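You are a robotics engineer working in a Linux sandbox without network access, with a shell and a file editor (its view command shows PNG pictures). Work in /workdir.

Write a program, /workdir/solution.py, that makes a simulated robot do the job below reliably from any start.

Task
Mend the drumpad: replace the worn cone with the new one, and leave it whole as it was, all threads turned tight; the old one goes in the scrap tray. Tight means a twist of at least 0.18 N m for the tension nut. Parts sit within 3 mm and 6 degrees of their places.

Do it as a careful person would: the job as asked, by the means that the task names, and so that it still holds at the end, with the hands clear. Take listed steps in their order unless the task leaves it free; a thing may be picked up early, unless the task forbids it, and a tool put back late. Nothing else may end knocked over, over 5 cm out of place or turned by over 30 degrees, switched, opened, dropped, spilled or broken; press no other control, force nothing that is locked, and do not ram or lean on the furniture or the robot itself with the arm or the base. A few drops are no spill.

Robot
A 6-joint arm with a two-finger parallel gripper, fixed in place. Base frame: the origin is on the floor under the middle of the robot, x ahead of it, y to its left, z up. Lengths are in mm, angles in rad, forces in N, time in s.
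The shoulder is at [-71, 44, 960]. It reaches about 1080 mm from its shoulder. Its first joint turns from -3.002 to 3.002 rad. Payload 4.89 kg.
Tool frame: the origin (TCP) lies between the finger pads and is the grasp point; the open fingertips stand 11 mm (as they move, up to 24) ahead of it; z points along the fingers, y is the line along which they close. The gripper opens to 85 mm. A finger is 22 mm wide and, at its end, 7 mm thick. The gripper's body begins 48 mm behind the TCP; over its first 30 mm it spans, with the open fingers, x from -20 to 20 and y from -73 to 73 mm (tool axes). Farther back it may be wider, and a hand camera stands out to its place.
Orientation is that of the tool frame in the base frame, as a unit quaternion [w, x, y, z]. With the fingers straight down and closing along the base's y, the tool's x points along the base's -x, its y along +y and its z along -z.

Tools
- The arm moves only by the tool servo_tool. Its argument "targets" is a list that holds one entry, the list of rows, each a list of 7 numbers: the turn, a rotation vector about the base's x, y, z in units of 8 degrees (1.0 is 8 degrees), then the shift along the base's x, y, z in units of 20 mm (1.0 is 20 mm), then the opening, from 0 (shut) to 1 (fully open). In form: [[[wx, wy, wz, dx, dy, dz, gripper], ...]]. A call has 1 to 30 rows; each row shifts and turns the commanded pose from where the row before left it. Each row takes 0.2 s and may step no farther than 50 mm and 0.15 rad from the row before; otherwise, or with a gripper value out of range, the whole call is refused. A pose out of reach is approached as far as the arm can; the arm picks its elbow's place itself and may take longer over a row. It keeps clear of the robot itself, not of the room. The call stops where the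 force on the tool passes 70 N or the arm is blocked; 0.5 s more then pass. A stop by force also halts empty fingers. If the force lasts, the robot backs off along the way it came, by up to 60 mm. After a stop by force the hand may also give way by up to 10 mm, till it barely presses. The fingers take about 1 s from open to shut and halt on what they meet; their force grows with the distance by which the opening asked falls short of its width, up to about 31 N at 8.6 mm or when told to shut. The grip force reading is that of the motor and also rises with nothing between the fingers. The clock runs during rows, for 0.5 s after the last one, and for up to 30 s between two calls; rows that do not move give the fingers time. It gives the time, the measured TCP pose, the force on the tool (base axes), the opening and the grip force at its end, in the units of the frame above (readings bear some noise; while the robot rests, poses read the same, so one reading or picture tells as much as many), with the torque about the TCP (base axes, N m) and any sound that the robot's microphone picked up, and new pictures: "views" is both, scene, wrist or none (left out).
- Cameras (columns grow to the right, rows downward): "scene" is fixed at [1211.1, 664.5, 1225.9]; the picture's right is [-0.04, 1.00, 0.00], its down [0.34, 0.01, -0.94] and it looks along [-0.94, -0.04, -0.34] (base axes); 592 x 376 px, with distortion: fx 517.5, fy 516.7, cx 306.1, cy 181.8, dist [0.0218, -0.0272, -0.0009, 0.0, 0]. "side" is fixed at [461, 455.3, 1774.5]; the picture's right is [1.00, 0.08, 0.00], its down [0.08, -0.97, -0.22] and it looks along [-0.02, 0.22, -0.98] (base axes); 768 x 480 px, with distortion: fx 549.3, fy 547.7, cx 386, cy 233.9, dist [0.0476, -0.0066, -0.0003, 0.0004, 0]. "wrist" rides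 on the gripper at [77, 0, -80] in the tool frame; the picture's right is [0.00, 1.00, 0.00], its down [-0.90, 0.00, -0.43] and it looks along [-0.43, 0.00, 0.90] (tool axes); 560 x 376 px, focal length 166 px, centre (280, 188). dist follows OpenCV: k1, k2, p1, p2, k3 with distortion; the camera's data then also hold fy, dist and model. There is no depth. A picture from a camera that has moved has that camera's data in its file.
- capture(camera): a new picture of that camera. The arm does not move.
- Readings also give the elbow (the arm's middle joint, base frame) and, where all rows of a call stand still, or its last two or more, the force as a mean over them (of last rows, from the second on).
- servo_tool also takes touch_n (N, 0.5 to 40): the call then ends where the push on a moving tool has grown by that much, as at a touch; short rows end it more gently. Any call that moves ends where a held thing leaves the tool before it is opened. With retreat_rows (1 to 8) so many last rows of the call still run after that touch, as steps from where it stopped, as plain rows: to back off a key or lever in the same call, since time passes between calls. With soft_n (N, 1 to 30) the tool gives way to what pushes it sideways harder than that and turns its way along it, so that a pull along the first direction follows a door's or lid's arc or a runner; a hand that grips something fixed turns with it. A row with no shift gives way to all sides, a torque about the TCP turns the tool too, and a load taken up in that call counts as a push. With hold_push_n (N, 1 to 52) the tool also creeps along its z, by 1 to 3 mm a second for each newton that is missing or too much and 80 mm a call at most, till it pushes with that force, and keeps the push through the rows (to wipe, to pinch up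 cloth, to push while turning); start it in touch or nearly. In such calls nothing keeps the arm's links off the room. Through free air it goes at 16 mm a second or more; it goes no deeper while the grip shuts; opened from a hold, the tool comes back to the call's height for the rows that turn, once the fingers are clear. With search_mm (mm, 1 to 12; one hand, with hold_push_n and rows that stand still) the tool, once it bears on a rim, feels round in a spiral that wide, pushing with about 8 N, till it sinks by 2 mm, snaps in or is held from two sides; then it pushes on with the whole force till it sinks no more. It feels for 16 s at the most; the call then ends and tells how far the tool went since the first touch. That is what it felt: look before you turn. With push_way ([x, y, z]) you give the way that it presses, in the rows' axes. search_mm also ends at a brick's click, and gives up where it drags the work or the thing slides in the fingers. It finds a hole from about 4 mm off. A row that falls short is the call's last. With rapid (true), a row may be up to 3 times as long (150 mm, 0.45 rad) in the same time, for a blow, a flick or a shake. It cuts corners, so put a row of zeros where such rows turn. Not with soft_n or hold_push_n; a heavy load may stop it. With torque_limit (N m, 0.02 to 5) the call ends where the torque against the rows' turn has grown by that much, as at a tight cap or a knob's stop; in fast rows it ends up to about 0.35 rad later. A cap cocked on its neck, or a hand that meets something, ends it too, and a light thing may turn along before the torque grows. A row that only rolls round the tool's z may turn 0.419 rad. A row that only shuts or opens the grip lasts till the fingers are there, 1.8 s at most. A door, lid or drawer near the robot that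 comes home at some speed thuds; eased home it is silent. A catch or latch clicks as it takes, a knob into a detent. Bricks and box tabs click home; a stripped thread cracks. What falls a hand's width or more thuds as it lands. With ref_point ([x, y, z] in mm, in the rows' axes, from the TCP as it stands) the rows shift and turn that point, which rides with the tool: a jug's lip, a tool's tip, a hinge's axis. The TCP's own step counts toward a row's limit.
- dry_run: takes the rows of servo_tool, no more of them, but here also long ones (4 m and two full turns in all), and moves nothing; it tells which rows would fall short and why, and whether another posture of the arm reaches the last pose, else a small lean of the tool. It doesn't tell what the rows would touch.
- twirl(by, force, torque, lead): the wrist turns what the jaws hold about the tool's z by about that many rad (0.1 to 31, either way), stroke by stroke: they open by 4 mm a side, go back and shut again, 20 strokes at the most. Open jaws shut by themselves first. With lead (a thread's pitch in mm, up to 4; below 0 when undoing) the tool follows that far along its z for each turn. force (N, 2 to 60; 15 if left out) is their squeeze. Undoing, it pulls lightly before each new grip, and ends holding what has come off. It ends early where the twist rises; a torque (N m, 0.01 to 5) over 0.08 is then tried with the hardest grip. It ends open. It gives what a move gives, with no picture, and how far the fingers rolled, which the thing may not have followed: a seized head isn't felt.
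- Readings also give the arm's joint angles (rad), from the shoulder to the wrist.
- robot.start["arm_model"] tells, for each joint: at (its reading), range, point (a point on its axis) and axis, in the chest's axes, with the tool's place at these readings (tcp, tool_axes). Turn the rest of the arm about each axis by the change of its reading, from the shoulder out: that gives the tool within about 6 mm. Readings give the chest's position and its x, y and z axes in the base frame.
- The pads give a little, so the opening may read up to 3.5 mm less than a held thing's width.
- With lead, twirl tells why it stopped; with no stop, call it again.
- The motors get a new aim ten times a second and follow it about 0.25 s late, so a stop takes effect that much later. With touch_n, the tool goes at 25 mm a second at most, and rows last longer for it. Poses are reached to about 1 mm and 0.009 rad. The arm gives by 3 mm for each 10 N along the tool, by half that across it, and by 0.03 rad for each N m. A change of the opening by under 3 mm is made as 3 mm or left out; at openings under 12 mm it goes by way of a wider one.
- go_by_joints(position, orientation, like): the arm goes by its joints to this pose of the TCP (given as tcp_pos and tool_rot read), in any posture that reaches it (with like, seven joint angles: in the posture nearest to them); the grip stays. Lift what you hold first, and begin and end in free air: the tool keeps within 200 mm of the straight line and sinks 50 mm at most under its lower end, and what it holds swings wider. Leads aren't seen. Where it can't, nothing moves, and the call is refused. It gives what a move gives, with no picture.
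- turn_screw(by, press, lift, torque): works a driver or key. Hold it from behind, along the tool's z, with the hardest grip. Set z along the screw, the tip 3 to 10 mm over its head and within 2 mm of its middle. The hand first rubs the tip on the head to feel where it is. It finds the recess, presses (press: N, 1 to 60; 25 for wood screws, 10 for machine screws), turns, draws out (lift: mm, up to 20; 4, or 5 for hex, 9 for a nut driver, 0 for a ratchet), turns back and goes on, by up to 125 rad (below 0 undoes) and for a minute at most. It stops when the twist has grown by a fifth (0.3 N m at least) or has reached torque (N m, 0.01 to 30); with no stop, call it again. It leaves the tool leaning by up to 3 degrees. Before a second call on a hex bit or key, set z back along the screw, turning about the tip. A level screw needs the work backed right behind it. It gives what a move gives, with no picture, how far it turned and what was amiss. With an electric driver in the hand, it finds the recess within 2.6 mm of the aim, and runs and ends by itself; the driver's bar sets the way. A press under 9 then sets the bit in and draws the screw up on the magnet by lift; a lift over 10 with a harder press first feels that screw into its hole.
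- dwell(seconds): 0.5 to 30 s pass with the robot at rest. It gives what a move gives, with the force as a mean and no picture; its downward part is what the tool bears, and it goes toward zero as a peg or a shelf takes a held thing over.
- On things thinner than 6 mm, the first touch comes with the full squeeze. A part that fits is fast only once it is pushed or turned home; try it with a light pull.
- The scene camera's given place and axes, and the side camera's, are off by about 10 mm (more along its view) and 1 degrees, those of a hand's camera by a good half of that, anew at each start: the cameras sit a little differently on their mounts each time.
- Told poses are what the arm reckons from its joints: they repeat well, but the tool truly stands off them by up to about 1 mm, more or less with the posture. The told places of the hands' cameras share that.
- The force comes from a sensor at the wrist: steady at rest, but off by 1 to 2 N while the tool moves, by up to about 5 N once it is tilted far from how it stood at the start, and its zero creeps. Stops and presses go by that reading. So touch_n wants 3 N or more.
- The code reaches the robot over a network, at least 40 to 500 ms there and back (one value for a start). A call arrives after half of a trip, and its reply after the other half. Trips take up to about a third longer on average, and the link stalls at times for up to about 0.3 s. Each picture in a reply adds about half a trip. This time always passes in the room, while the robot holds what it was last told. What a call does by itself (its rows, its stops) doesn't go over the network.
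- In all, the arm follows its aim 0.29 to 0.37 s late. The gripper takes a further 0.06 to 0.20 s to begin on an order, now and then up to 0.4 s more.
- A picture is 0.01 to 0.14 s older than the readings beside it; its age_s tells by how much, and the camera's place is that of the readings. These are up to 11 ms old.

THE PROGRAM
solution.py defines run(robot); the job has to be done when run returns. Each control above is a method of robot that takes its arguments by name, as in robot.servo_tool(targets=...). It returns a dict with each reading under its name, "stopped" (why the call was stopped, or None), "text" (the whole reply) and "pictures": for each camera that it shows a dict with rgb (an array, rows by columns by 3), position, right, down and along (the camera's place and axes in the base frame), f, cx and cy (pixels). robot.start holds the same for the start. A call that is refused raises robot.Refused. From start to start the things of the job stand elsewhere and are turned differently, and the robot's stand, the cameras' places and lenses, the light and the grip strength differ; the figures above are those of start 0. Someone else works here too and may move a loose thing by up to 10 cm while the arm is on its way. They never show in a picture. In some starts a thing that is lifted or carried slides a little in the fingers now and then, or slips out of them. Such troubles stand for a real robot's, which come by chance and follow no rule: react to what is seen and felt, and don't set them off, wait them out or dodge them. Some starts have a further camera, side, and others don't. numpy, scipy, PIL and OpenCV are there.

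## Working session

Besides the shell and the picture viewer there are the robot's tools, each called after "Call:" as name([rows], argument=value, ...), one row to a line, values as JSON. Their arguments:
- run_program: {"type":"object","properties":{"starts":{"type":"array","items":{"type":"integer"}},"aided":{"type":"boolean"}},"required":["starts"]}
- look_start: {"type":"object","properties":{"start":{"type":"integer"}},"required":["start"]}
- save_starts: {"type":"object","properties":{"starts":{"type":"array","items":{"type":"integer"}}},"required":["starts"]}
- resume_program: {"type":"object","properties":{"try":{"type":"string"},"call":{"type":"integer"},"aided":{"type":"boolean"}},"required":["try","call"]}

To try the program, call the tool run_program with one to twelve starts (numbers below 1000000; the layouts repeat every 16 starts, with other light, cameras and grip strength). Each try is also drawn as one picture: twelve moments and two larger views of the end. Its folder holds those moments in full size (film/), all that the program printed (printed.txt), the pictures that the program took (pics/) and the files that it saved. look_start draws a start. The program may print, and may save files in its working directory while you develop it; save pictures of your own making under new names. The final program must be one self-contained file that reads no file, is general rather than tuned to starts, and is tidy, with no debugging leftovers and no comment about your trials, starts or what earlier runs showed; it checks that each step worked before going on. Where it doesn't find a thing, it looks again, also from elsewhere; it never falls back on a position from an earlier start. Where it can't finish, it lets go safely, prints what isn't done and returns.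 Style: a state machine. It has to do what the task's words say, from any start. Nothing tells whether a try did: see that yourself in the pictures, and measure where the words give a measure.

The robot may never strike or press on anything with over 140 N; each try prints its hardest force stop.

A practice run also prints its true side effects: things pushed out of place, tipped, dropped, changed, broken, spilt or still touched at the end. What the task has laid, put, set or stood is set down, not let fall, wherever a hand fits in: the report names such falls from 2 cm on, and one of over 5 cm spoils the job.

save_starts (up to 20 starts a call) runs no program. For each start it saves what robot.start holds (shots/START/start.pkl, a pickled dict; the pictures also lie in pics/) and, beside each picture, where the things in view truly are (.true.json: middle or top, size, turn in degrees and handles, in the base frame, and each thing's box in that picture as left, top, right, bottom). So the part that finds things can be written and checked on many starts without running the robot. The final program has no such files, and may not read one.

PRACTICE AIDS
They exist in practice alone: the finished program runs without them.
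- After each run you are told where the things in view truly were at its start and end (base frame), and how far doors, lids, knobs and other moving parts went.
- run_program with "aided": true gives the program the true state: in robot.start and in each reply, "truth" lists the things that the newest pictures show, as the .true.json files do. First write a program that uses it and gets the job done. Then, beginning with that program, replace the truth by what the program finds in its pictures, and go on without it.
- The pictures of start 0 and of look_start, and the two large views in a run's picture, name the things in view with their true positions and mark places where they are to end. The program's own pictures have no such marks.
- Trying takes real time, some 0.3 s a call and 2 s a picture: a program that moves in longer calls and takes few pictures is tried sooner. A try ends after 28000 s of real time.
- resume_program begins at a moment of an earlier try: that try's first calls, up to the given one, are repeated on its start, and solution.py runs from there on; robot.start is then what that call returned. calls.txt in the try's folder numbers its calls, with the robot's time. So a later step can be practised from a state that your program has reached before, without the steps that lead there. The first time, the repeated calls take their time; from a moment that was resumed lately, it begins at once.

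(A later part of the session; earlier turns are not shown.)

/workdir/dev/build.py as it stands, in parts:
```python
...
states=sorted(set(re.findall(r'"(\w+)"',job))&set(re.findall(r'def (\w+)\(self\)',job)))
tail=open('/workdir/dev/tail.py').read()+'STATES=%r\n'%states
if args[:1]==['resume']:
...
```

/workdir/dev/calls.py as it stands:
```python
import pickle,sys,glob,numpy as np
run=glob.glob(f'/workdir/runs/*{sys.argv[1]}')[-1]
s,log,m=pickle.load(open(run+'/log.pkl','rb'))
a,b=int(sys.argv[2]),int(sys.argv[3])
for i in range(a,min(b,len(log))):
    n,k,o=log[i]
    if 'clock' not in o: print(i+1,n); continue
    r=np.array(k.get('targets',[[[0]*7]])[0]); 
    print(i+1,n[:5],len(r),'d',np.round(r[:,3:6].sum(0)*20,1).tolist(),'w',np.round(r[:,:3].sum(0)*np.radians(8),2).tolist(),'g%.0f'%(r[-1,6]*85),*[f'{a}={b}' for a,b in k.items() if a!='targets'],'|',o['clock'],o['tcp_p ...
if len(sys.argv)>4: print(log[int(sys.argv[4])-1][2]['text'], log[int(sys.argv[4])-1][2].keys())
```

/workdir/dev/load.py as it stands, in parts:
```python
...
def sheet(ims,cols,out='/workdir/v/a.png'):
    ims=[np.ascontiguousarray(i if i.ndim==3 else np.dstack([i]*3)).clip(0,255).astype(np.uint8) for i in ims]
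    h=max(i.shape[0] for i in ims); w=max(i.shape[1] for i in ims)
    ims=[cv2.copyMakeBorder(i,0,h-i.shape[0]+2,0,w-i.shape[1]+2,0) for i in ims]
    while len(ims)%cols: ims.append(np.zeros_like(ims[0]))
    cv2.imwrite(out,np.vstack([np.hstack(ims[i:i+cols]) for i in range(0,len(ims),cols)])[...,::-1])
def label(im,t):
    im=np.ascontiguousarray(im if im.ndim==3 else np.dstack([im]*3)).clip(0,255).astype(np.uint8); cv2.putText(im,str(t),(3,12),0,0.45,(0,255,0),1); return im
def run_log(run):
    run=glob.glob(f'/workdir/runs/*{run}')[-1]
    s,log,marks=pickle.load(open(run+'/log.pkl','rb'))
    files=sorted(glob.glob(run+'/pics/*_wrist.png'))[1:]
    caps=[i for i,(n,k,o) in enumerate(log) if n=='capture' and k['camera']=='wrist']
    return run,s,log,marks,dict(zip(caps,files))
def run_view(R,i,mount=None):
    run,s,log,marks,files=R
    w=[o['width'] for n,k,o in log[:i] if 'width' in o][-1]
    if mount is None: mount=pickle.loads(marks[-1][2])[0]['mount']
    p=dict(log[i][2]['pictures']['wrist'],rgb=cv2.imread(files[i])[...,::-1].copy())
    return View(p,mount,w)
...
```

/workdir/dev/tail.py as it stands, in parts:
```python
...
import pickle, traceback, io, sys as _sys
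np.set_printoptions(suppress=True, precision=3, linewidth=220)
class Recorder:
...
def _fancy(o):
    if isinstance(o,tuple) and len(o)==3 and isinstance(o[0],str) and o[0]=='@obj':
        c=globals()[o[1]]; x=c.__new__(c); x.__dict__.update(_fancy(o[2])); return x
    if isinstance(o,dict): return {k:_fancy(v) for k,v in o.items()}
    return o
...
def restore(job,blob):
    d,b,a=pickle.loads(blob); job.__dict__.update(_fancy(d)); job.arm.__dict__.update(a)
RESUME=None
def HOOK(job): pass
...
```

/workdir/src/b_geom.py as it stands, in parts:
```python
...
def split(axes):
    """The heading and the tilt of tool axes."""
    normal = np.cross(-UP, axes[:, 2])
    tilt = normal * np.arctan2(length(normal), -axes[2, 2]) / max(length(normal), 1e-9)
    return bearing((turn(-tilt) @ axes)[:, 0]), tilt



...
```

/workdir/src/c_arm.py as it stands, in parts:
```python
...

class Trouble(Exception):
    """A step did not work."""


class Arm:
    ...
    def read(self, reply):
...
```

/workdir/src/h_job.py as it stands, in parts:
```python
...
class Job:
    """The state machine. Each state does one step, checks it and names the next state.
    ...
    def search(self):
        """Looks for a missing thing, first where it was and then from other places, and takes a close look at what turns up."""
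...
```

```bash
cd /workdir && cat >> dev/tail.py <<'EOF'
def print(*a,**k):
    if not str(a[0]).startswith('Trouble'): _sys.stdout.write(' '.join(map(str,a))[:90]+'\n')
EOF
cat > dev/n.py <<'EOF'
import sys,glob,re
# n.py RUNGLOB REGEX [max] [from-regex]
for run in sorted(glob.glob(f'/workdir/runs/*{sys.argv[1]}')):
    L=open(run+'/notes.txt').read().split('\n')
    if len(sys.argv)>4:
        k=[i for i,l in enumerate(L) if re.search(sys.argv[4],l)]; L=L[k[0]:] if k else []
    L=[re.sub(r' +',' ',re.sub(r'^ *\d+ ','',l)).replace('[ ','[').replace(' ]',']').replace("Trouble(","")[:170] for l in L if re.search(sys.argv[2],l)]
    L=[re.sub(r'(\d\d\.\d)\d+',r'\1',l) for l in L]
    print('==',run[-11:]); 
    if L: print('\n'.join(L[:int(sys.argv[3]) if len(sys.argv)>3 else 999]))
EOF
grep -h SQUEEZE runs/017*/notes.txt | sed 's/.*SQUEEZE//' | sort | head -50; python dev/n.py '017_start8[0146]' 'DROP|TRUTH|close|grip |!!|aside [sn]' 9 'DROP|!!'
```

```text
 16.0 [(24.5, 30.3, False), (23.6, 39.9, False)]
 16.0 [(24.8, 22.5, False), (23.9, 28.4, False)]
 16.0 [(24.8, 22.8, False), (24.4, 28.6, False)]
 16.0 [(24.8, 25.7, False), (24.3, 31.7, False)]
 16.0 [(24.9, 23.1, False), (24.1, 28.1, False)]
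 16.0 [(24.9, 30.9, False), (24.9, 30.4, False)]
 16.0 [(24.9, 33.5, False), (24.9, 33.0, False)]
 16.0 [(25.2, 25.0, False), (25.2, 25.0, False)]
 16.0 [(25.2, 27.1, False), (25.2, 27.1, False)]
 16.0 [(25.7, 25.8, False), (24.8, 30.5, False)]
 22.0 [(25.2, 18.5, False), (25.2, 18.3, False)]
 22.0 [(26.0, 15.6, False), (26.0, 15.0, False)]
 22.0 [(26.1, 15.5, False), (26.1, 15.3, False)]
 22.0 [(26.4, 15.5, False), (26.4, 15.0, False)]
 22.0 [(26.4, 17.6, False), (26.4, 17.9, False)]
 22.0 [(26.5, 14.5, False), (26.5, 15.1, False)]
 22.0 [(26.8, 17.4, False), (26.8, 17.7, False)]
 22.0 [(26.9, 11.8, False), (26.9, 11.7, False)]
 22.0 [(26.9, 15.8, False), (26.9, 15.8, False)]
 22.0 [(26.9, 16.9, False), (26.4, 18.3, False)]
 22.0 [(27.2, 16.8, False), (27.2, 15.6, False)]
 25.0 [(27.2, 9.6, False), (27.2, 10.0, False)]
 25.0 [(27.5, 11.1, False), (27.5, 10.8, False)]
 25.0 [(27.5, 8.1, False), (27.5, 8.8, False)]
 25.0 [(28.0, 9.8, False), (28.0, 9.4, False)]
 25.0 [(28.1, 6.9, False), (28.1, 6.8, False)]
 25.0 [(28.1, 9.2, False), (27.7, 8.8, False)]
 25.0 [(28.3, 10.7, False), (28.3, 10.5, False)]
 25.0 [(28.3, 12.2, False), (28.3, 11.3, False)]
 25.0 [(28.4, 11.6, False), (28.0, 11.5, False)]
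 25.0 [(28.4, 8.9, False), (28.4, 9.0, False)]
 25.0 [(28.8, 9.5, False), (28.8, 9.5, False)]
 28.0 [(29.7, 4.7, False), (29.7, 5.0, False)]
 28.0 [(29.7, 5.8, False), (29.7, 6.3, False)]
 28.0 [(29.9, 4.9, False), (29.9, 4.3, False)]
 28.0 [(29.9, 5.3, False), (30.4, 4.8, False)]
 28.0 [(29.9, 7.3, False), (29.9, 7.1, False)]
 28.0 [(30.0, 4.6, False), (30.0, 4.4, False)]
 28.0 [(30.0, 5.2, False), (30.0, 5.8, False)]
 28.0 [(30.1, 5.3, False), (29.5, 5.6, False)]
 28.0 [(30.4, 6.0, False), (30.4, 5.3, False)]
 28.0 [(30.4, 6.3, False), (30.4, 6.1, False)]
 28.0 [(30.5, 5.5, False), (30.5, 5.3, False)]
== 017_start80
#90 DROP [-173.6 69.3] 57.1
#104 close [247.6 635.1 758.1] 0.0 0.0 0.631
#104 TRUTH [([249.0, 636.0, 758.0], 0, -87.0)] [-189.4 74.9]
#104 grip new cone 13.9 -0.0 0.0
#109 > put_aside new cone
#109 aside new cone [-190.7 78.2] 0.0 -0.006
#115 grip new cone 13.9 -0.0 0.0
#122 DROP [-89.3 -112.1] 50.7
#136 close [481.3 582.8 754.1] 2.15 0.454 0.48
== 017_start81
#61 !! take_piece 'a move ended early: stopped in row 2: the held thing left the tool; the commanded pose is now the measured one')
#73 close [767.1 398.3 757.2] 0.0 0.0 0.516
#73 TRUTH [([767.0, 399.0, 758.0], 0, 79.0)] [-98.5 99.7]
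#73 grip new cone 13.9 -0.0 0.0
#76 !! take_piece 'the grip on the new cone reads 28.4 mm')
#89 close [716.1 415.3 757.2] 0.0 0.0 0.547
#89 TRUTH [([716.0, 416.0, 758.0], 0, 83.0)] [-149.5 116.7]
#89 grip new cone 13.9 -0.0 0.0
#94 > put_aside new cone
== 017_start84
#84 DROP [-172.0 -8.843] 47.6
#98 close [234.4 617.1 762.3] 0.0 0.0 0.565
#98 TRUTH [([235.0, 617.0, 762.0], 0, 19.0)] [-163.3 -28.5]
#98 grip new cone 0.166 -0.0 0.0
#102 > put_aside new cone
#102 aside new cone [-197.8 -99.2] 0.0 -0.0
#111 grip new cone 13.8 -0.0 0.0
#115 !! take_piece 'the fingers met something on their way down')
#128 close [258.1 548.4 758.3] 0.0 0.0 0.487
== 017_start86
#92 DROP [-55.3 -124.4] 59.9
#106 close [324.5 601.4 754.4] 2.15 -3.595 0.602
#106 TRUTH [([325.0, 600.0, 754.0], 125, 93.0)] [-60.6 -104.0]
#106 grip new cone -18.9 0.3 2.15
#110 > put_aside new cone
#110 aside new cone [-35.4 -162.6] 2.15 0.299
#116 grip new cone 9.027 -0.6 2.15
#120 !! take_piece 'the fingers met something on their way down')
#133 close [383.7 577.9 754.4] 2.15 -3.765 0.712
```

```bash
cd /workdir && python dev/n.py '017_start8[139]' 'DROP|TRUTH|close|lead|grip |!!|aside [sn]' 11 'undo_nut' | grep -v '> put'; python dev/n.py '017_start9[13]' 'DROP|TRUTH|close|grip |!!|aside [sn]' 32 'undo_nut'| grep -v '> put'; python dev/calls.py 017_start86 117 121 | cut -c1-250
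```

```text
== 017_start81
#212 aside second nut [-149.9 -120.0] 0.0 -0.004
#219 grip second nut 13.9 -0.0 0.0
#226 DROP [-86.3 46.2] 115.6
#234 lead second nut [863.6 298.8 816.3] 3.142 0.29
#240 close [865.1 296.8 816.3] 3.142 0.0 0.236
#240 TRUTH [([706.0, 431.0, 751.0], 76, 2.0)] [-0.5 -1.75]
#240 grip second nut 13.9 0.7 3.142
#243 !! take_piece 'the grip on the second nut reads 0.0 mm')
#250 lead second nut [864.4 297.3 816.3] 3.142 0.253
#256 close [865.1 296.8 816.3] 3.142 0.0 0.24
== 017_start83
#190 aside second nut [-84.9 -127.2] 0.0 -0.004
#196 grip second nut 13.9 -0.0 0.0
#204 DROP [20.8 -60.0] 97.1
#212 lead second nut [364.3 787.6 817.9] 3.142 0.285
#218 close [361.8 788.1 817.9] 3.142 0.0 0.252
#218 TRUTH [] [-1.06 1.061]
#218 grip second nut 13.9 0.7 3.142
#221 !! take_piece 'the grip on the second nut reads 0.0 mm')
#228 lead second nut [361.8 786.8 817.9] 3.142 0.236
#234 close [362.1 786.8 817.9] 3.142 0.0 0.238
== 017_start89
#255 aside second nut [-99.0 -113.1] 0.0 0.003
#262 grip second nut 13.9 -0.0 0.0
#273 DROP [-30.2 6.32] 108.4
#281 lead second nut [420.7 704.4 810.9] 1.33 0.278
#287 close [420.7 703.9 810.9] 1.33 0.07 0.298
#287 TRUTH [([422.0, 705.0, 810.0], 76, -83.0)] [-18.7 0.714]
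#287 grip second nut 1.623 -0.62 1.33
#291 aside second nut [-141.4 -14.0] 0.0 0.71
#297 grip second nut 13.9 -0.0 0.0
== 017_start91
#219 aside second nut [-98.7 -113.3] 0.0 -0.006
#225 grip second nut 13.9 -0.0 0.0
#232 DROP [140.3 -128.2] 55.1
#246 close [483.9 727.7 758.2] 0.0 0.0 0.316
#246 TRUTH [([484.0, 727.0, 757.0], 0, 32.0)] [141.5 -127.1]
#246 grip second nut 13.9 -0.0 0.0
#250 aside second nut [141.7 -126.9] 0.0 -0.0
#259 grip second nut 13.9 -0.0 0.0
#267 DROP [41.6 27.8] 103.2
#281 close [291.9 701.7 817.8] 3.142 0.0 0.338
#281 TRUTH [] [-12.8 -10.1]
#281 grip second nut 13.9 0.7 3.142
#288 aside second nut [-98.6 -155.7] 1.55 -0.894
#297 grip second nut 6.831 -0.62 1.33
#303 !! take_piece 'the fingers met something on their way down')
#316 close [292.4 717.0 817.8] 3.142 0.0 0.23
#316 TRUTH [([335.0, 539.0, 753.0], 90, -150.0)] [-1.769 0.35]
#316 grip second nut 13.9 0.7 3.142
#327 !! take_piece 'the grip on the second nut reads 0.0 mm')
#340 close [292.4 717.0 817.8] 3.142 0.0 0.229
#340 TRUTH [([335.0, 539.0, 753.0], 90, -150.0)] [-1.769 0.35]
#340 grip second nut 13.9 0.7 3.142
#349 !! take_piece 'the grip on the second nut reads 0.0 mm')
#362 close [292.7 717.0 817.8] 3.142 0.0 0.232
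#362 TRUTH [([335.0, 539.0, 753.0], 90, -150.0)] [-1.591 0.173]
#362 grip second nut 13.9 0.7 3.142
#366 !! take_piece 'the grip on the second nut reads 0.0 mm')
#379 close [293.2 716.2 817.8] 3.142 0.0 0.23
#379 TRUTH [([335.0, 539.0, 753.0], 90, -150.0)] [-1.766 -0.711]
== 017_start93
#324 aside second nut [-98.4 -113.5] 0.0 0.002
#331 grip second nut 13.9 -0.0 0.0
#339 DROP [-221.0 20.0] 52.0
#353 close [294.1 577.2 755.6] 1.33 -2.648 0.336
#353 TRUTH [([293.0, 578.0, 755.0], 77, 109.0)] [-149.3 0.216]
#353 grip second nut -2.415 -0.84 1.33
#363 aside second nut [-148.0 -92.5] 0.0 0.488
#369 grip second nut 13.8 -0.0 0.0
#375 aside second nut [-148.0 -92.5] 0.0 0.004
#384 grip second nut 13.9 -0.0 0.0
#392 DROP [135.3 -76.8] 55.3
#406 close [551.1 724.2 758.1] 0.0 0.0 0.246
#406 TRUTH [([551.0, 724.0, 757.0], 0, -66.0)] [136.6 -76.2]
#406 grip second nut 11.5 -0.14 0.0
#412 aside second nut [148.8 -77.1] 0.0 -0.14
#418 grip second nut 13.8 -0.0 0.0
#425 DROP [-67.2 40.9] 114.2
#439 close [401.8 681.7 817.7] 3.142 0.0 0.217
#439 TRUTH [([369.0, 655.0, 810.0], 76, 139.0)] [0.713 -1.411]
#439 grip second nut 13.9 0.7 3.142
#442 !! take_piece 'the grip on the second nut reads 0.0 mm')
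#455 close [401.1 683.2 817.7] 3.142 0.0 0.212
#455 TRUTH [([369.0, 655.0, 810.0], 76, 139.0)] [1.237 0.182]
#455 grip second nut 13.9 0.7 3.142
#460 !! take_piece 'the grip on the second nut reads 0.0 mm')
#473 close [401.8 681.4 817.7] 3.142 0.0 0.212
#473 TRUTH [([369.0, 655.0, 810.0], 76, 139.0)] [0.537 -1.589]
#473 grip second nut 13.9 0.7 3.142
118 capture
119 servo 1 d [-1.0, 0.4, 0.3] w [0.0, 0.0, 0.0] g50 | 187.6 [385.6, 577.2, 807.9] F [-0.3, -1.2, -1.2] T 0.02 w 50.4 0.1 q6 -1.43  
120 servo 9 d [0.0, 0.0, -37.5] w [0.0, 0.0, 0.0] g50 touch_n=6.0 | 190.2 [385.7, 577.1, 776.7] F [-0.7, -1.3, -0.6] T 0.06 w 50.4 0.0 q6 -1.43 stopped in row 9: the force on the tool changed by as much a 
121 servo 2 d [0.0, 0.0, 0.0] w [0.0, 0.0, 0.0] g50 | 191.3 [385.7, 577.1, 776.9] F [-0.4, -1.5, -0.2] T 0.06 w 50.4 0.0 q6 -1.43  
```

```bash
cd /workdir && cat >> dev/load.py <<'EOF'
exec(open('/workdir/dev/tail.py').read().split('RESUME=None')[0].replace('np.set_printoptions','dict'))
def run_job(R,call):
    m=[m for m in R[3] if m[1]<=call][-1]
    class Rr: pass
    r=Rr(); r.start=R[1]; j=Job(r); restore(j,m[2]); j.note=lambda *a:None; return j
def view_at(R,i):
    return run_view(R,i,_fancy(pickle.loads(R[3][-1][2])[0])['mount'])
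def truth_at(R,i,name):
    return [t for t in R[2][i][2]['truth'] if name in t['name'] and 'centre' in t]
EOF
python dev/calls.py 017_start91 297 304 | cut -c1-250; python - <<'EOF'
exec(open('/workdir/dev/load.py').read())
ims=[]
for run,i,name in (('017_start86',117,'new cone'),('017_start86',114,'new cone'),('017_start91',[k for k in run_log('017_start91')[4] if k<303][-1],'nut'),('017_start80',[k for k in run_log('017_start80')[4] if k>140][5],'new cone')):
    R=run_log(run); v=view_at(R,i); print(i,[(t['centre'],t['tilt'],t['yaw']) for t in truth_at(R,i,name)],R[2][i-1][2]['tcp_pos'],R[2][i-1][2]['joint angles']); ims.append(label(v.rgb,run+' %d'%i))
sheet(ims,2)
EOF
```

```text
298 servo 30 d [-13.6, 26.2, 77.8] w [-0.6, -1.18, 2.07] g46 | 593.7 [331.7, 545.0, 890.4] F [-0.2, -0.6, 0.3] T 0.0 w 46.0 0.0 q6 -0.29  
299 servo 14 d [-4.9, 9.4, -93.4] w [-0.52, 0.09, 0.75] g46 | 597.4 [327.1, 554.1, 797.5] F [0.0, -0.7, -0.8] T 0.04 w 46.0 0.1 q6 -0.90  
300 servo 1 d [-1.4, 1.8, -0.1] w [0.0, 0.0, -0.0] g46 | 598.5 [325.6, 556.1, 797.5] F [-0.1, -1.5, -0.4] T 0.06 w 46.0 0.0 q6 -0.90  
301 capture
302 servo 1 d [-0.8, 1.2, -0.1] w [0.0, -0.0, -0.0] g46 | 599.9 [324.7, 557.7, 796.6] F [0.2, -0.8, -0.8] T 0.02 w 46.0 0.0 q6 -0.90  
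303 servo 7 d [0.0, 0.0, -28.4] w [0.0, 0.0, 0.0] g46 touch_n=6.0 | 601.9 [324.8, 557.9, 779.1] F [-0.5, -1.6, 0.0] T 0.09 w 46.0 0.0 q6 -0.90 stopped in row 6: the force on the tool changed by as much a 
304 servo 2 d [0.0, 0.0, 0.0] w [0.0, 0.0, 0.0] g46 | 603.2 [324.8, 558.0, 779.3] F [-0.2, -0.7, -0.8] T 0.03 w 46.0 0.0 q6 -0.90  
117 [([384.0, 577.0, 754.0], 125, 83.0)] [387.0, 576.5, 806.7] [1.059, 0.737, 0.0, 1.562, 2.222, 2.169, -1.428]Traceback (most recent call last):
  File "<stdin>", line 4, in <module>
  File "<string>", line 52, in view_at
  File "<string>", line 35, in run_view
KeyError: 'wrist'
```

View /workdir/v/a.png

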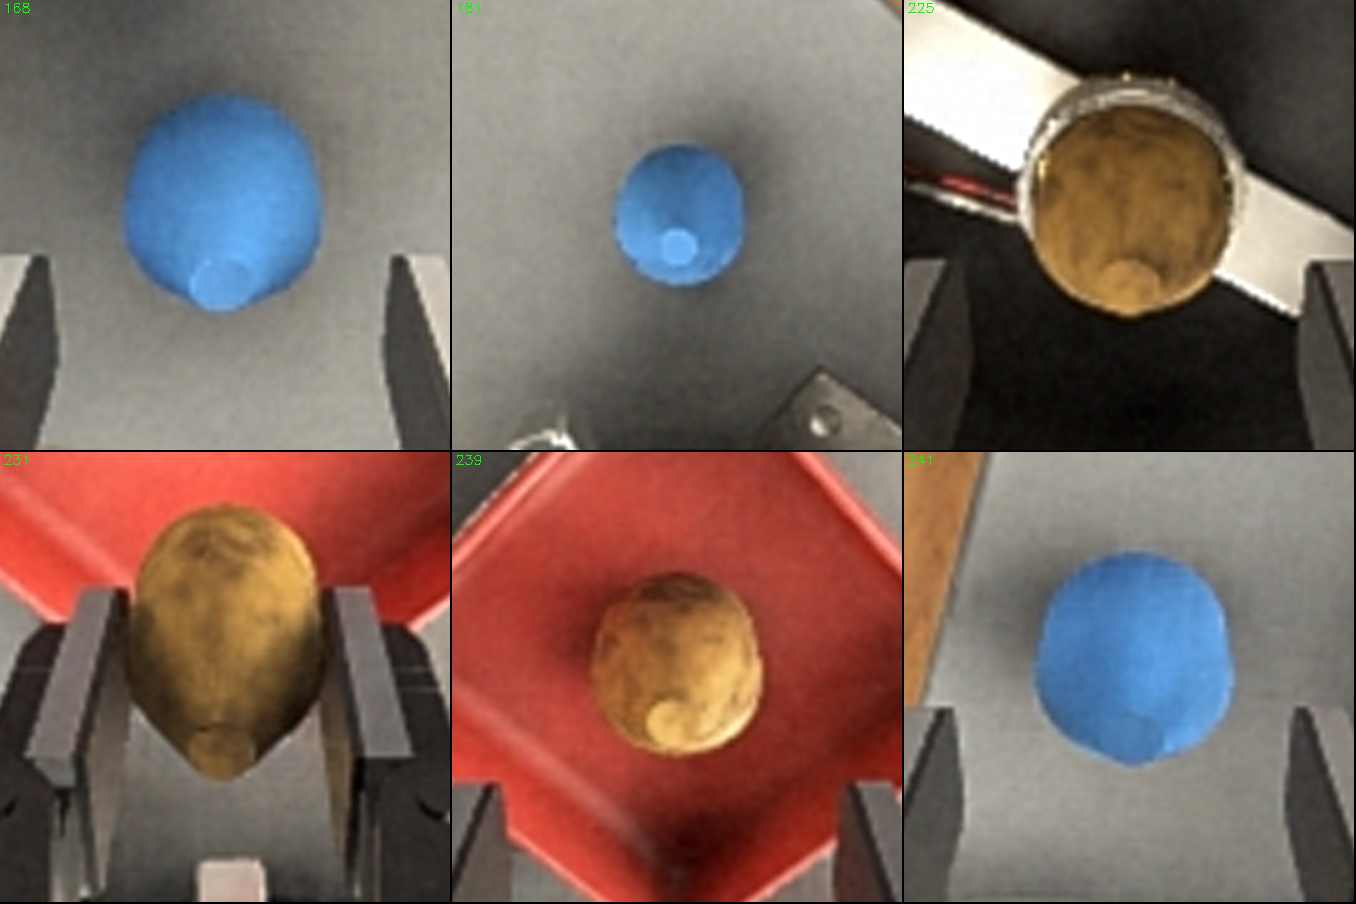

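```bash
cd /workdir && ls && wc -l src/*.py dev/*.py && cat dev/build.py dev/sub.py dev/tail.py dev/x_drop.py
```

```text
dev
overview.py
pics
runs
shots
solution.py
src
start0
v
    40 src/a_head.py
    54 src/b_geom.py
   172 src/c_arm.py
   116 src/d_view.py
   161 src/e_drum.py
   206 src/f_things.py
   165 src/g_bench.py
   692 src/h_job.py
    17 dev/build.py
    10 dev/calls.py
    23 dev/collect.py
    20 dev/e1.py
    29 dev/e2.py
    45 dev/e3.py
    26 dev/e4.py
    24 dev/e5.py
    55 dev/e6.py
    34 dev/e7.py
    62 dev/lib.py
    54 dev/load.py
    16 dev/mont.py
    10 dev/n.py
    67 dev/plan.py
     3 dev/sub.py
    12 dev/t1.py
     8 dev/t10.py
    10 dev/t2.py
     9 dev/t3.py
    31 dev/t4.py
    22 dev/t5.py
     5 dev/t6.py
    13 dev/t7.py
    14 dev/t8.py
    23 dev/t9.py
    52 dev/tail.py
    36 dev/x_drop.py
    44 dev/x_evidence.py
  2380 total
import sys,glob,pickle,base64,re
# usage: build.py [final | resume RUN STATE [NTH]] [+extra.py]
src=''.join(open(f).read() for f in sorted(glob.glob('/workdir/src/*.py')))
args=[a for a in sys.argv[1:] if not a.startswith('+')]; extra=''.join(open(a[1:]).read() for a in sys.argv[1:] if a.startswith('+'))
if args[:1]==['final']:
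    src=re.sub(r'\n *self\.note\(.*','',src); src=re.sub(r'\n    def note\(self.*\n.*\n','',src)
    open('/workdir/solution.py','w').write(src); sys.exit()
job=src[src.index('class Job'):]
states=sorted(set(re.findall(r'"(\w+)"',job))&set(re.findall(r'def (\w+)\(self\)',job)))
tail=open('/workdir/dev/tail.py').read()+'STATES=%r\n'%states
if args[:1]==['resume']:
    start,log,marks=pickle.load(open(f'/workdir/runs/{args[1]}/log.pkl','rb'))
    m=[m for m in marks if m[0]==args[2]][int(args[3]) if len(args)>3 else 0]
    n=sum(1 for l in open(f'/workdir/runs/{args[1]}/calls.txt') if l[:1].isdigit())-len(log)
    print('resume at call',m[1]+n)
    tail+='import base64\nRESUME=(%r,base64.b64decode(%r),%r)\n'%(m[0],base64.b64encode(m[2]),start['arm_model'])
open('/workdir/solution.py','w').write(src+tail+extra)
def sub(f,a,b,n=1):
    f='/workdir/src/'+[x for x in __import__('os').listdir('/workdir/src') if x.startswith(f)][0]
    s=open(f).read(); assert s.count(a)==n,(f,a,s.count(a)); open(f,'w').write(s.replace(a,b))


# ---- development only
import pickle, traceback, io, sys as _sys
np.set_printoptions(suppress=True, precision=3, linewidth=220)
class Recorder:
    def __init__(s, robot): s._r=robot; s.Refused=robot.Refused; s.start=robot.start; s.log=[]
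    def __getattr__(s, name):
        f=getattr(s._r,name)
        def call(**k):
            o=f(**k)
            s.log.append((name,k,{a:(b if a!='pictures' else {c:{e:g for e,g in d.items() if e!='rgb'} for c,d in b.items()}) for a,b in o.items()}))
            return o
        return call
def _plain(o):
    if isinstance(o,(Thing,Bench)): return ('@obj',type(o).__name__,_plain(o.__dict__))
    if isinstance(o,dict): return {k:_plain(v) for k,v in o.items()}
    return o
def _fancy(o):
    if isinstance(o,tuple) and len(o)==3 and isinstance(o[0],str) and o[0]=='@obj':
        c=globals()[o[1]]; x=c.__new__(c); x.__dict__.update(_fancy(o[2])); return x
    if isinstance(o,dict): return {k:_fancy(v) for k,v in o.items()}
    return o
def snapshot(job):
    d={k:v for k,v in job.__dict__.items() if k not in ('robot','arm','first_view') and not callable(v)}
    return pickle.dumps((_plain(d),None,{k:v for k,v in job.arm.__dict__.items() if k not in('robot','reply')}))
def restore(job,blob):
    d,b,a=pickle.loads(blob); job.__dict__.update(_fancy(d)); job.arm.__dict__.update(a)
RESUME=None
def HOOK(job): pass
def run(robot):
    rec=Recorder(robot); marks=[]; lines=[]
    if RESUME and 'arm_model' not in rec.start: rec.start=dict(rec.start,arm_model=RESUME[2])
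    job=Job(rec)
    def note(*what):
        lines.append('%4.0f #%d '%(job.arm.reply['clock'],len(rec.log))+' '.join(str(np.round(w,3)) if not isinstance(w,(str,bool,np.bool_,type(None))) else str(w) for w in what))
    job.note=note
    if RESUME: restore(job,RESUME[1])
    HOOK(job)
    for name in STATES:
        def wrapped(name=name,f=getattr(job,name)):
            if name!='choose': marks.append((name,len(rec.log),snapshot(job))); note('>',name,job.errands[0][0] if job.errands else '')
            try: return f()
            except Trouble as e: note('!!',name,repr(e)); raise
            except Exception as e: note('!!!',name,traceback.format_exc()); raise
        setattr(job,name,wrapped)
    try:
        job.work(*RESUME[:1]) if RESUME else job.work()
    finally:
        pickle.dump((dict(rec.start,pictures={}),rec.log,marks),open('log.pkl','wb')); open('notes.txt','w').write('\n'.join(lines)+'\n')
def print(*a,**k):
    if not str(a[0]).startswith('Trouble'): _sys.stdout.write(' '.join(map(str,a))[:90]+'\n')

def HOOK(job):
    rng=np.random.default_rng(int(abs(job.arm.place.sum())*100)+7)
    arm=job.arm
    job.errands=[("new cone","t_squeeze")]*4+[("new cone","t_drop"),("new cone","t_put")]*2+[("second nut","put_aside")]+[("second nut","t_drop"),("second nut","t_put")]*5
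    sq=list(rng.permutation([28.,25.,22.,16.]))+[24.]
    Cone.SQUEEZE=sq.pop(0)
    def truth(name):
        for n,k,o in job.robot.log[::-1]:
            if n=='capture': return [(t['centre'],t['tilt'],t['yaw']) for t in o['truth'] if t['name']==name and (t['centre'][2]<816 or name!='tension nut')]
    f0=job.found
    def found(t):
        job.note('   TRUTH',str(truth(t.name if 'nut' not in t.name else 'tension nut')),(t.middle[:2]-job.bench.centre)@job.bench.frame); return f0(t)
    job.found=found
    def t_squeeze():
        L=job.robot.log; job.note('SQUEEZE',Cone.SQUEEZE,str([(o['width'],o['finger_force'],bool(o['stopped'])) for n,k,o in L[-2:]])); arm.rest(); job.note('   then',arm.width,arm.squeeze)
        job.errands[0]=("new cone","put_aside"); Cone.SQUEEZE=sq.pop(0); return "put_aside"
    def t_put():
        job.errands[0]=(job.errands[0][0],"put_aside"); return "put_aside"
    def t_drop():
        b=job.bench
        while True:
            xy=b.beside(rng.uniform(-230,170),rng.uniform(-130,70))
            load=job.held.resting(b.point(xy),0.0,rng.uniform(0,TAU)); p,ax=job.hand_for(load)
            up=rng.uniform(35,60)+(60 if length(xy-b.centre)<135 else 0); p=p+UP*up
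            if arm.reaches(p,ax,60) and job.clear(p,ax) and (job.held.name!='new cone' or length(xy-b.centre)>135): break
        job.travel(p,ax); t=rng.uniform(0.3,0.7); h=split(ax)[0]; ax2=leaning(h,lean_of(ax)-t)
        if job.clear(p,ax2) and arm.reaches(p,ax2,30): arm.move(p,ax2)
        job.note('DROP',(xy-b.centre)@b.frame,up); arm.grip(50.); del job.errands[0]
        return "recover"
    job.t_squeeze,job.t_drop,job.t_put=t_squeeze,t_drop,t_put
    c0=job.choose
    def choose():
        if not job.errands and not job.missing: return "withdraw"
        return c0()
    job.choose=choose
```

```bash
cd /workdir && cat src/a_*.py src/b_*.py src/c_*.py
```

```text
"""Mends a mesh drumpad: takes it apart, swaps the worn cone for the new one and builds it up again.

Lengths are in mm and angles in rad. Heights of the parts count from the table top, with the drum whole.
"""
from contextlib import suppress
from copy import copy
from functools import cached_property
from itertools import product

import cv2
import numpy as np
from scipy import ndimage
from scipy.optimize import least_squares
from scipy.spatial.distance import cdist
from scipy.spatial.transform import Rotation

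UP = np.array([0.0, 0.0, 1.0])
TAU = 2 * np.pi
THIRDS = np.arange(3) * TAU / 3

CAMERA_PLACE = np.array([77.0, 0.0, -80.0])
CAMERA_AXES = np.array([[0.0, 1.0, 0.0], [-0.903, 0.0, -0.43], [-0.43, 0.0, 0.903]]).T

USUAL_TABLE = 740.0
SHELL_RADIUS, SHELL_TOP, SHELL_FLOOR, CUP_FLOOR, CUP_TOP = 76.0, 59.0, 3.0, 21.0, 31.0
HEAD_FOOT, MESH_HEIGHT, SPOT_RADIUS, RIM_RADIUS, RIM_TOP = 52.0, 59.6, 13.0, 81.3, 69.0
HOOP_TOP, HOOP_RADIUS, EAR_TOP, EAR_RADIUS, HOLE_RADIUS = 76.0, 87.0, 60.0, 9.4, 3.7
STUD_CIRCLE, STUD_TOP, THREAD_LENGTH, PITCH = 100.0, 76.0, 6.0, 1.0
NUT_RADIUS, NUT_LENGTH, NUT_TOP = 12.8, 35.0, 95.0
TRAY_HALF, TRAY_TOP, TRAY_FLOOR = 50.0, 30.0, 4.0
LEAFLET_LEAN, LEAFLET_TOP = 0.505, 270.0

CARRY_HEIGHT, TRAVEL_HEIGHT, SEARCH_HEIGHT, SAFE_HEIGHT = 80.0, 150.0, 240.0, 340.0
TURNING_HEIGHT, TURNING_OPENING = 104.0, 40.0
PINCH_HEIGHT, PINCH_RADIUS, PINCH_OPENING = 85.5, 81.7, 30.0
TIGHT = 0.27
FAINT_EDGE = 0.022
MOST_TROUBLES, MOST_STEPS = 16, 400

NUTS = ("first nut", "second nut", "third nut")

# ---------------------------------------------------------------- geometry

def wrap(angle, period=TAU):
    return (angle + period / 2) % period - period / 2


def unit(angle):
    """The level unit vector (or vectors) of a bearing."""
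    return np.stack([np.cos(angle), np.sin(angle)], -1)


def bearing(vector):
    return np.arctan2(vector[..., 1], vector[..., 0])


def length(vector):
    return np.linalg.norm(vector, axis=-1)


def at(xy, z):
    """Points in space from level places and heights."""
    xy = np.asarray(xy, float)[..., :2]
    return np.concatenate([xy, np.broadcast_to(z, xy.shape[:-1])[..., None]], -1)


def turn(vector):
    return Rotation.from_rotvec(vector).as_matrix()


def turn_between(start, end):
    return Rotation.from_matrix(end @ start.T).as_rotvec()


def attitude(heading, tilt=(0.0, 0.0, 0.0)):
    """Tool axes with the fingers down and the camera toward a heading, then tilted by a rotation vector."""
    return turn(tilt) @ turn(UP * heading) @ np.diag([1.0, -1.0, -1.0])


def leaning(heading, lean):
    """Tool axes with the fingers leaning away from the camera's side, their pads still upright."""
    return attitude(heading, at(unit(heading + np.pi / 2), 0.0) * lean)


def split(axes):
    """The heading and the tilt of tool axes."""
    normal = np.cross(-UP, axes[:, 2])
    tilt = normal * np.arctan2(length(normal), -axes[2, 2]) / max(length(normal), 1e-9)
    return bearing((turn(-tilt) @ axes)[:, 0]), tilt



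def lean_of(axes):
    return np.arctan2(-axes[2, 0], -axes[2, 2])

# ---------------------------------------------------------------- the arm

class Trouble(Exception):
    """A step did not work."""


class Arm:
    """Moves the tool to absolute poses and keeps track of the pose that the robot aims at."""

    WRIST_LIMIT, STAND_RADIUS = 2.95, 470.0

    def __init__(self, robot):
        self.robot = robot
        self.read(robot.start)
        self.aim, self.aim_axes = self.place.copy(), self.axes.copy()
        self.opening = self.width
        model = robot.start["arm_model"]
        joints = np.array(model["point"]) + robot.start["chest position"]
        across = np.array(model["axis"][1])
        self.base, self.shoulder_z = joints[0, :2], joints[1, 2]
        self.span = length(np.cross(joints[3] - joints[1], across)) + length(np.cross(joints[4] - joints[3], across))
        self.side_step = abs((joints[5] - joints[0]) @ across)
        self.wrist_step = abs((joints[6] - joints[5]) @ model["axis"][5])
        self.hand_length = abs((np.array(model["tcp"]) - model["point"][5]) @ model["axis"][6])

    def read(self, reply):
        w, x, y, z = reply["tool_rot"]
        self.reply = reply
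        self.place = np.array(reply["tcp_pos"], float)
        self.axes = Rotation.from_quat([x, y, z, w]).as_matrix()
        self.twist = float(np.array(reply["wrist_torque"]) @ -UP)
        self.width = reply["width"]
        self.squeeze = reply["finger_force"]
        self.wrist = reply["joint angles"][-1]
        self.stopped = reply["stopped"]

    def holds(self):
        return self.width > 3 and self.squeeze > 2

    def wrist_frame(self, place, axes):
        """The middle of the wrist at a pose, the bearing of the arm's plane and the axis of the last joint but one."""
        wrist = place - self.hand_length * axes[:, 2]
        offset = wrist[:2] - self.base
        swing = bearing(offset) - np.arcsin(self.side_step / max(length(offset), self.side_step + 1.0))
        slope = np.arctan2(axes[:2, 2] @ unit(swing), -axes[2, 2])
        return wrist, swing, at(np.cos(slope) * unit(swing), np.sin(slope))

    def housings(self, place, axes):
        """The middles of the wrist's three housings, the one at the forearm last."""
        wrist, swing, outward = self.wrist_frame(place, axes)
        inner = wrist - self.wrist_step * outward
        return np.array([wrist, inner, inner - self.side_step * at(unit(swing + np.pi / 2), 0.0)])

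    def reach_left(self, place, axes):
        return self.span - length(self.housings(place, axes)[2] - at(self.base, self.shoulder_z))

    def wrist_for(self, place, axes):
        inward = -self.wrist_frame(place, axes)[2]
        return np.arctan2(-inward @ axes[:, 1], inward @ axes[:, 0])

    def reaches(self, place, axes, rise):
        """Whether the arm can come down to a pose from some way above it."""
        off_stand = length(self.wrist_frame(place, axes)[0][:2] - self.base) > self.STAND_RADIUS
        return (off_stand and abs(self.wrist_for(place, axes)) < self.WRIST_LIMIT
                and min(self.reach_left(place, axes), self.reach_left(place + UP * rise, axes)) > 4.5)

    def homeward(self, xy):
        """The heading at which the last joint stands in the middle of its range."""
        return self.wrist_frame(at(xy, 0.0), attitude(0.0))[1] + np.pi

    def heading_for(self, xy, wrist):
        return self.homeward(xy) - wrist

    def within_reach(self, place, axes, spare=6.0):
        """A place, drawn toward the base as far as the arm needs."""
        place = np.array(place, float)
        for _ in range(60):
            if self.reach_left(place, axes) >= spare:
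                break
            place[:2] += 4.0 * unit(bearing(self.base - place[:2]))
        return place

    def row(self, shift=(0.0, 0.0, 0.0), spin=(0.0, 0.0, 0.0)):
        return [*(np.asarray(spin) / np.radians(8.0)), *(np.asarray(shift) / 20.0), min(self.opening / 85.0, 1.0)]

    def send(self, rows, **options):
        """Runs rows and says whether all of them ran."""
        for first in range(0, len(rows), 30):
            part = np.array(rows[first:first + 30], float)
            self.read(self.robot.servo_tool(targets=[part.tolist()], **options))
            for row in part:
                self.aim = self.aim + row[3:6] * 20.0
                self.aim_axes = turn(row[:3] * np.radians(8.0)) @ self.aim_axes
            astray = length(self.place - self.aim) > 12 or length(turn_between(self.axes, self.aim_axes)) > 0.1
            if self.stopped or astray or "out of reach" in self.reply["text"]:
                self.aim, self.aim_axes = self.place.copy(), self.axes.copy()
                return False
        return True

    def rows_through(self, poses):
        rows, place, axes = [], self.aim, self.aim_axes
        for next_place, next_axes in poses:
            rows.append(self.row(next_place - place, turn_between(axes, next_axes)))
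            place, axes = next_place, next_axes
        return rows

    def line(self, start, goal, step, pivot=(0.0, 0.0, 0.0)):
        """Poses that take a point of the tool along a straight line, turning the way that the last joint allows."""
        (heading, tilt), (goal_heading, goal_tilt) = split(start[1]), split(goal[1])
        about = wrap(self.homeward(goal[0]) - self.homeward(start[0])) - (self.wrist_for(*goal) - self.wrist_for(*start))
        sweep = about + wrap(goal_heading - heading - about)
        first, last = start[0] + start[1] @ pivot, goal[0] + goal[1] @ pivot
        way = length(last - first) + abs(sweep) * length(np.asarray(pivot))
        count = int(np.ceil(max(way / step, (abs(sweep) + length(goal_tilt - tilt)) / 0.14, 1) - 1e-6))
        parts = np.arange(1, count + 1) / count
        turned = [attitude(heading + sweep * part, tilt + (goal_tilt - tilt) * part) for part in parts]
        return [(first + (last - first) * part - axes @ pivot, axes) for part, axes in zip(parts, turned)]

    def trust_reading(self):
        """Pulls the aim toward the measured pose; right only while the tool touches nothing."""
        miss, twist = self.place - self.aim, turn_between(self.aim_axes, self.axes)
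        self.aim = self.aim + miss * np.where(np.abs(miss) > 1.2, 0.9, 0.4)
        self.aim_axes = turn(twist * np.where(np.abs(twist) > 0.012, 0.9, 0.3)) @ self.aim_axes

    def follow(self, poses):
        """A move through free air."""
        if not self.send(self.rows_through(poses)):
            raise Trouble("a move ended early: %s" % (self.stopped or "out of reach"))
        self.trust_reading()

    def move(self, place, axes=None, step=35.0):
        goal = np.asarray(place, float), self.aim_axes if axes is None else axes
        self.follow(self.line((self.aim, self.aim_axes), goal, step))

    def settle(self, place, axes, tolerance=0.5):
        """A move that is repeated until the measured pose agrees."""
        for _ in range(4):
            if length((self.place - place) * (1, 1, 0.4)) < tolerance and length(turn_between(self.axes, axes)) < 0.01:
                return
            self.move(place, axes)

    def swing(self, place, axes):
        """A move along an arc round the base, which keeps the arm off the robot's stand."""
        poses = self.line((self.aim, self.aim_axes), (place, axes), 30.0)
        start, goal = self.aim[:2] - self.base, place[:2] - self.base
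        parts = np.arange(1, len(poses) + 1) / len(poses)
        radii = length(start) + (length(goal) - length(start)) * parts
        arc = self.base + radii[:, None] * unit(bearing(start) + wrap(bearing(goal) - bearing(start)) * parts)
        self.follow([(at(xy, pose[0][2]), pose[1]) for xy, pose in zip(arc, poses)])

    def feel(self, z, force=4.0, step=1.5):
        """A slow move straight up or down; says whether it ended at a touch."""
        count = int(np.ceil(max(abs(z - self.aim[2]) / step, 1)))
        return not self.send([self.row(UP * (z - self.aim[2]) / count)] * count, touch_n=force)

    def roll(self, angle, rise=0.0, pace=0.41, first=(), **options):
        """Turns the hand about the upright through the TCP, clockwise from above, after some first rows."""
        pace = pace if length(split(self.aim_axes)[1]) < 0.03 else min(pace, 0.145)
        count = int(np.ceil(max(abs(angle) / pace, 1)))
        return self.send([*first] + [self.row(UP * rise / count, -UP * angle / count)] * count, **options)

    def grip_row(self, opening):
        self.opening = opening
        return self.row()

    def grip(self, opening):
        self.send([self.grip_row(opening)])

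    def rest(self):
        """Stands still for a steady reading."""
        self.send([self.row()] * 2)
```

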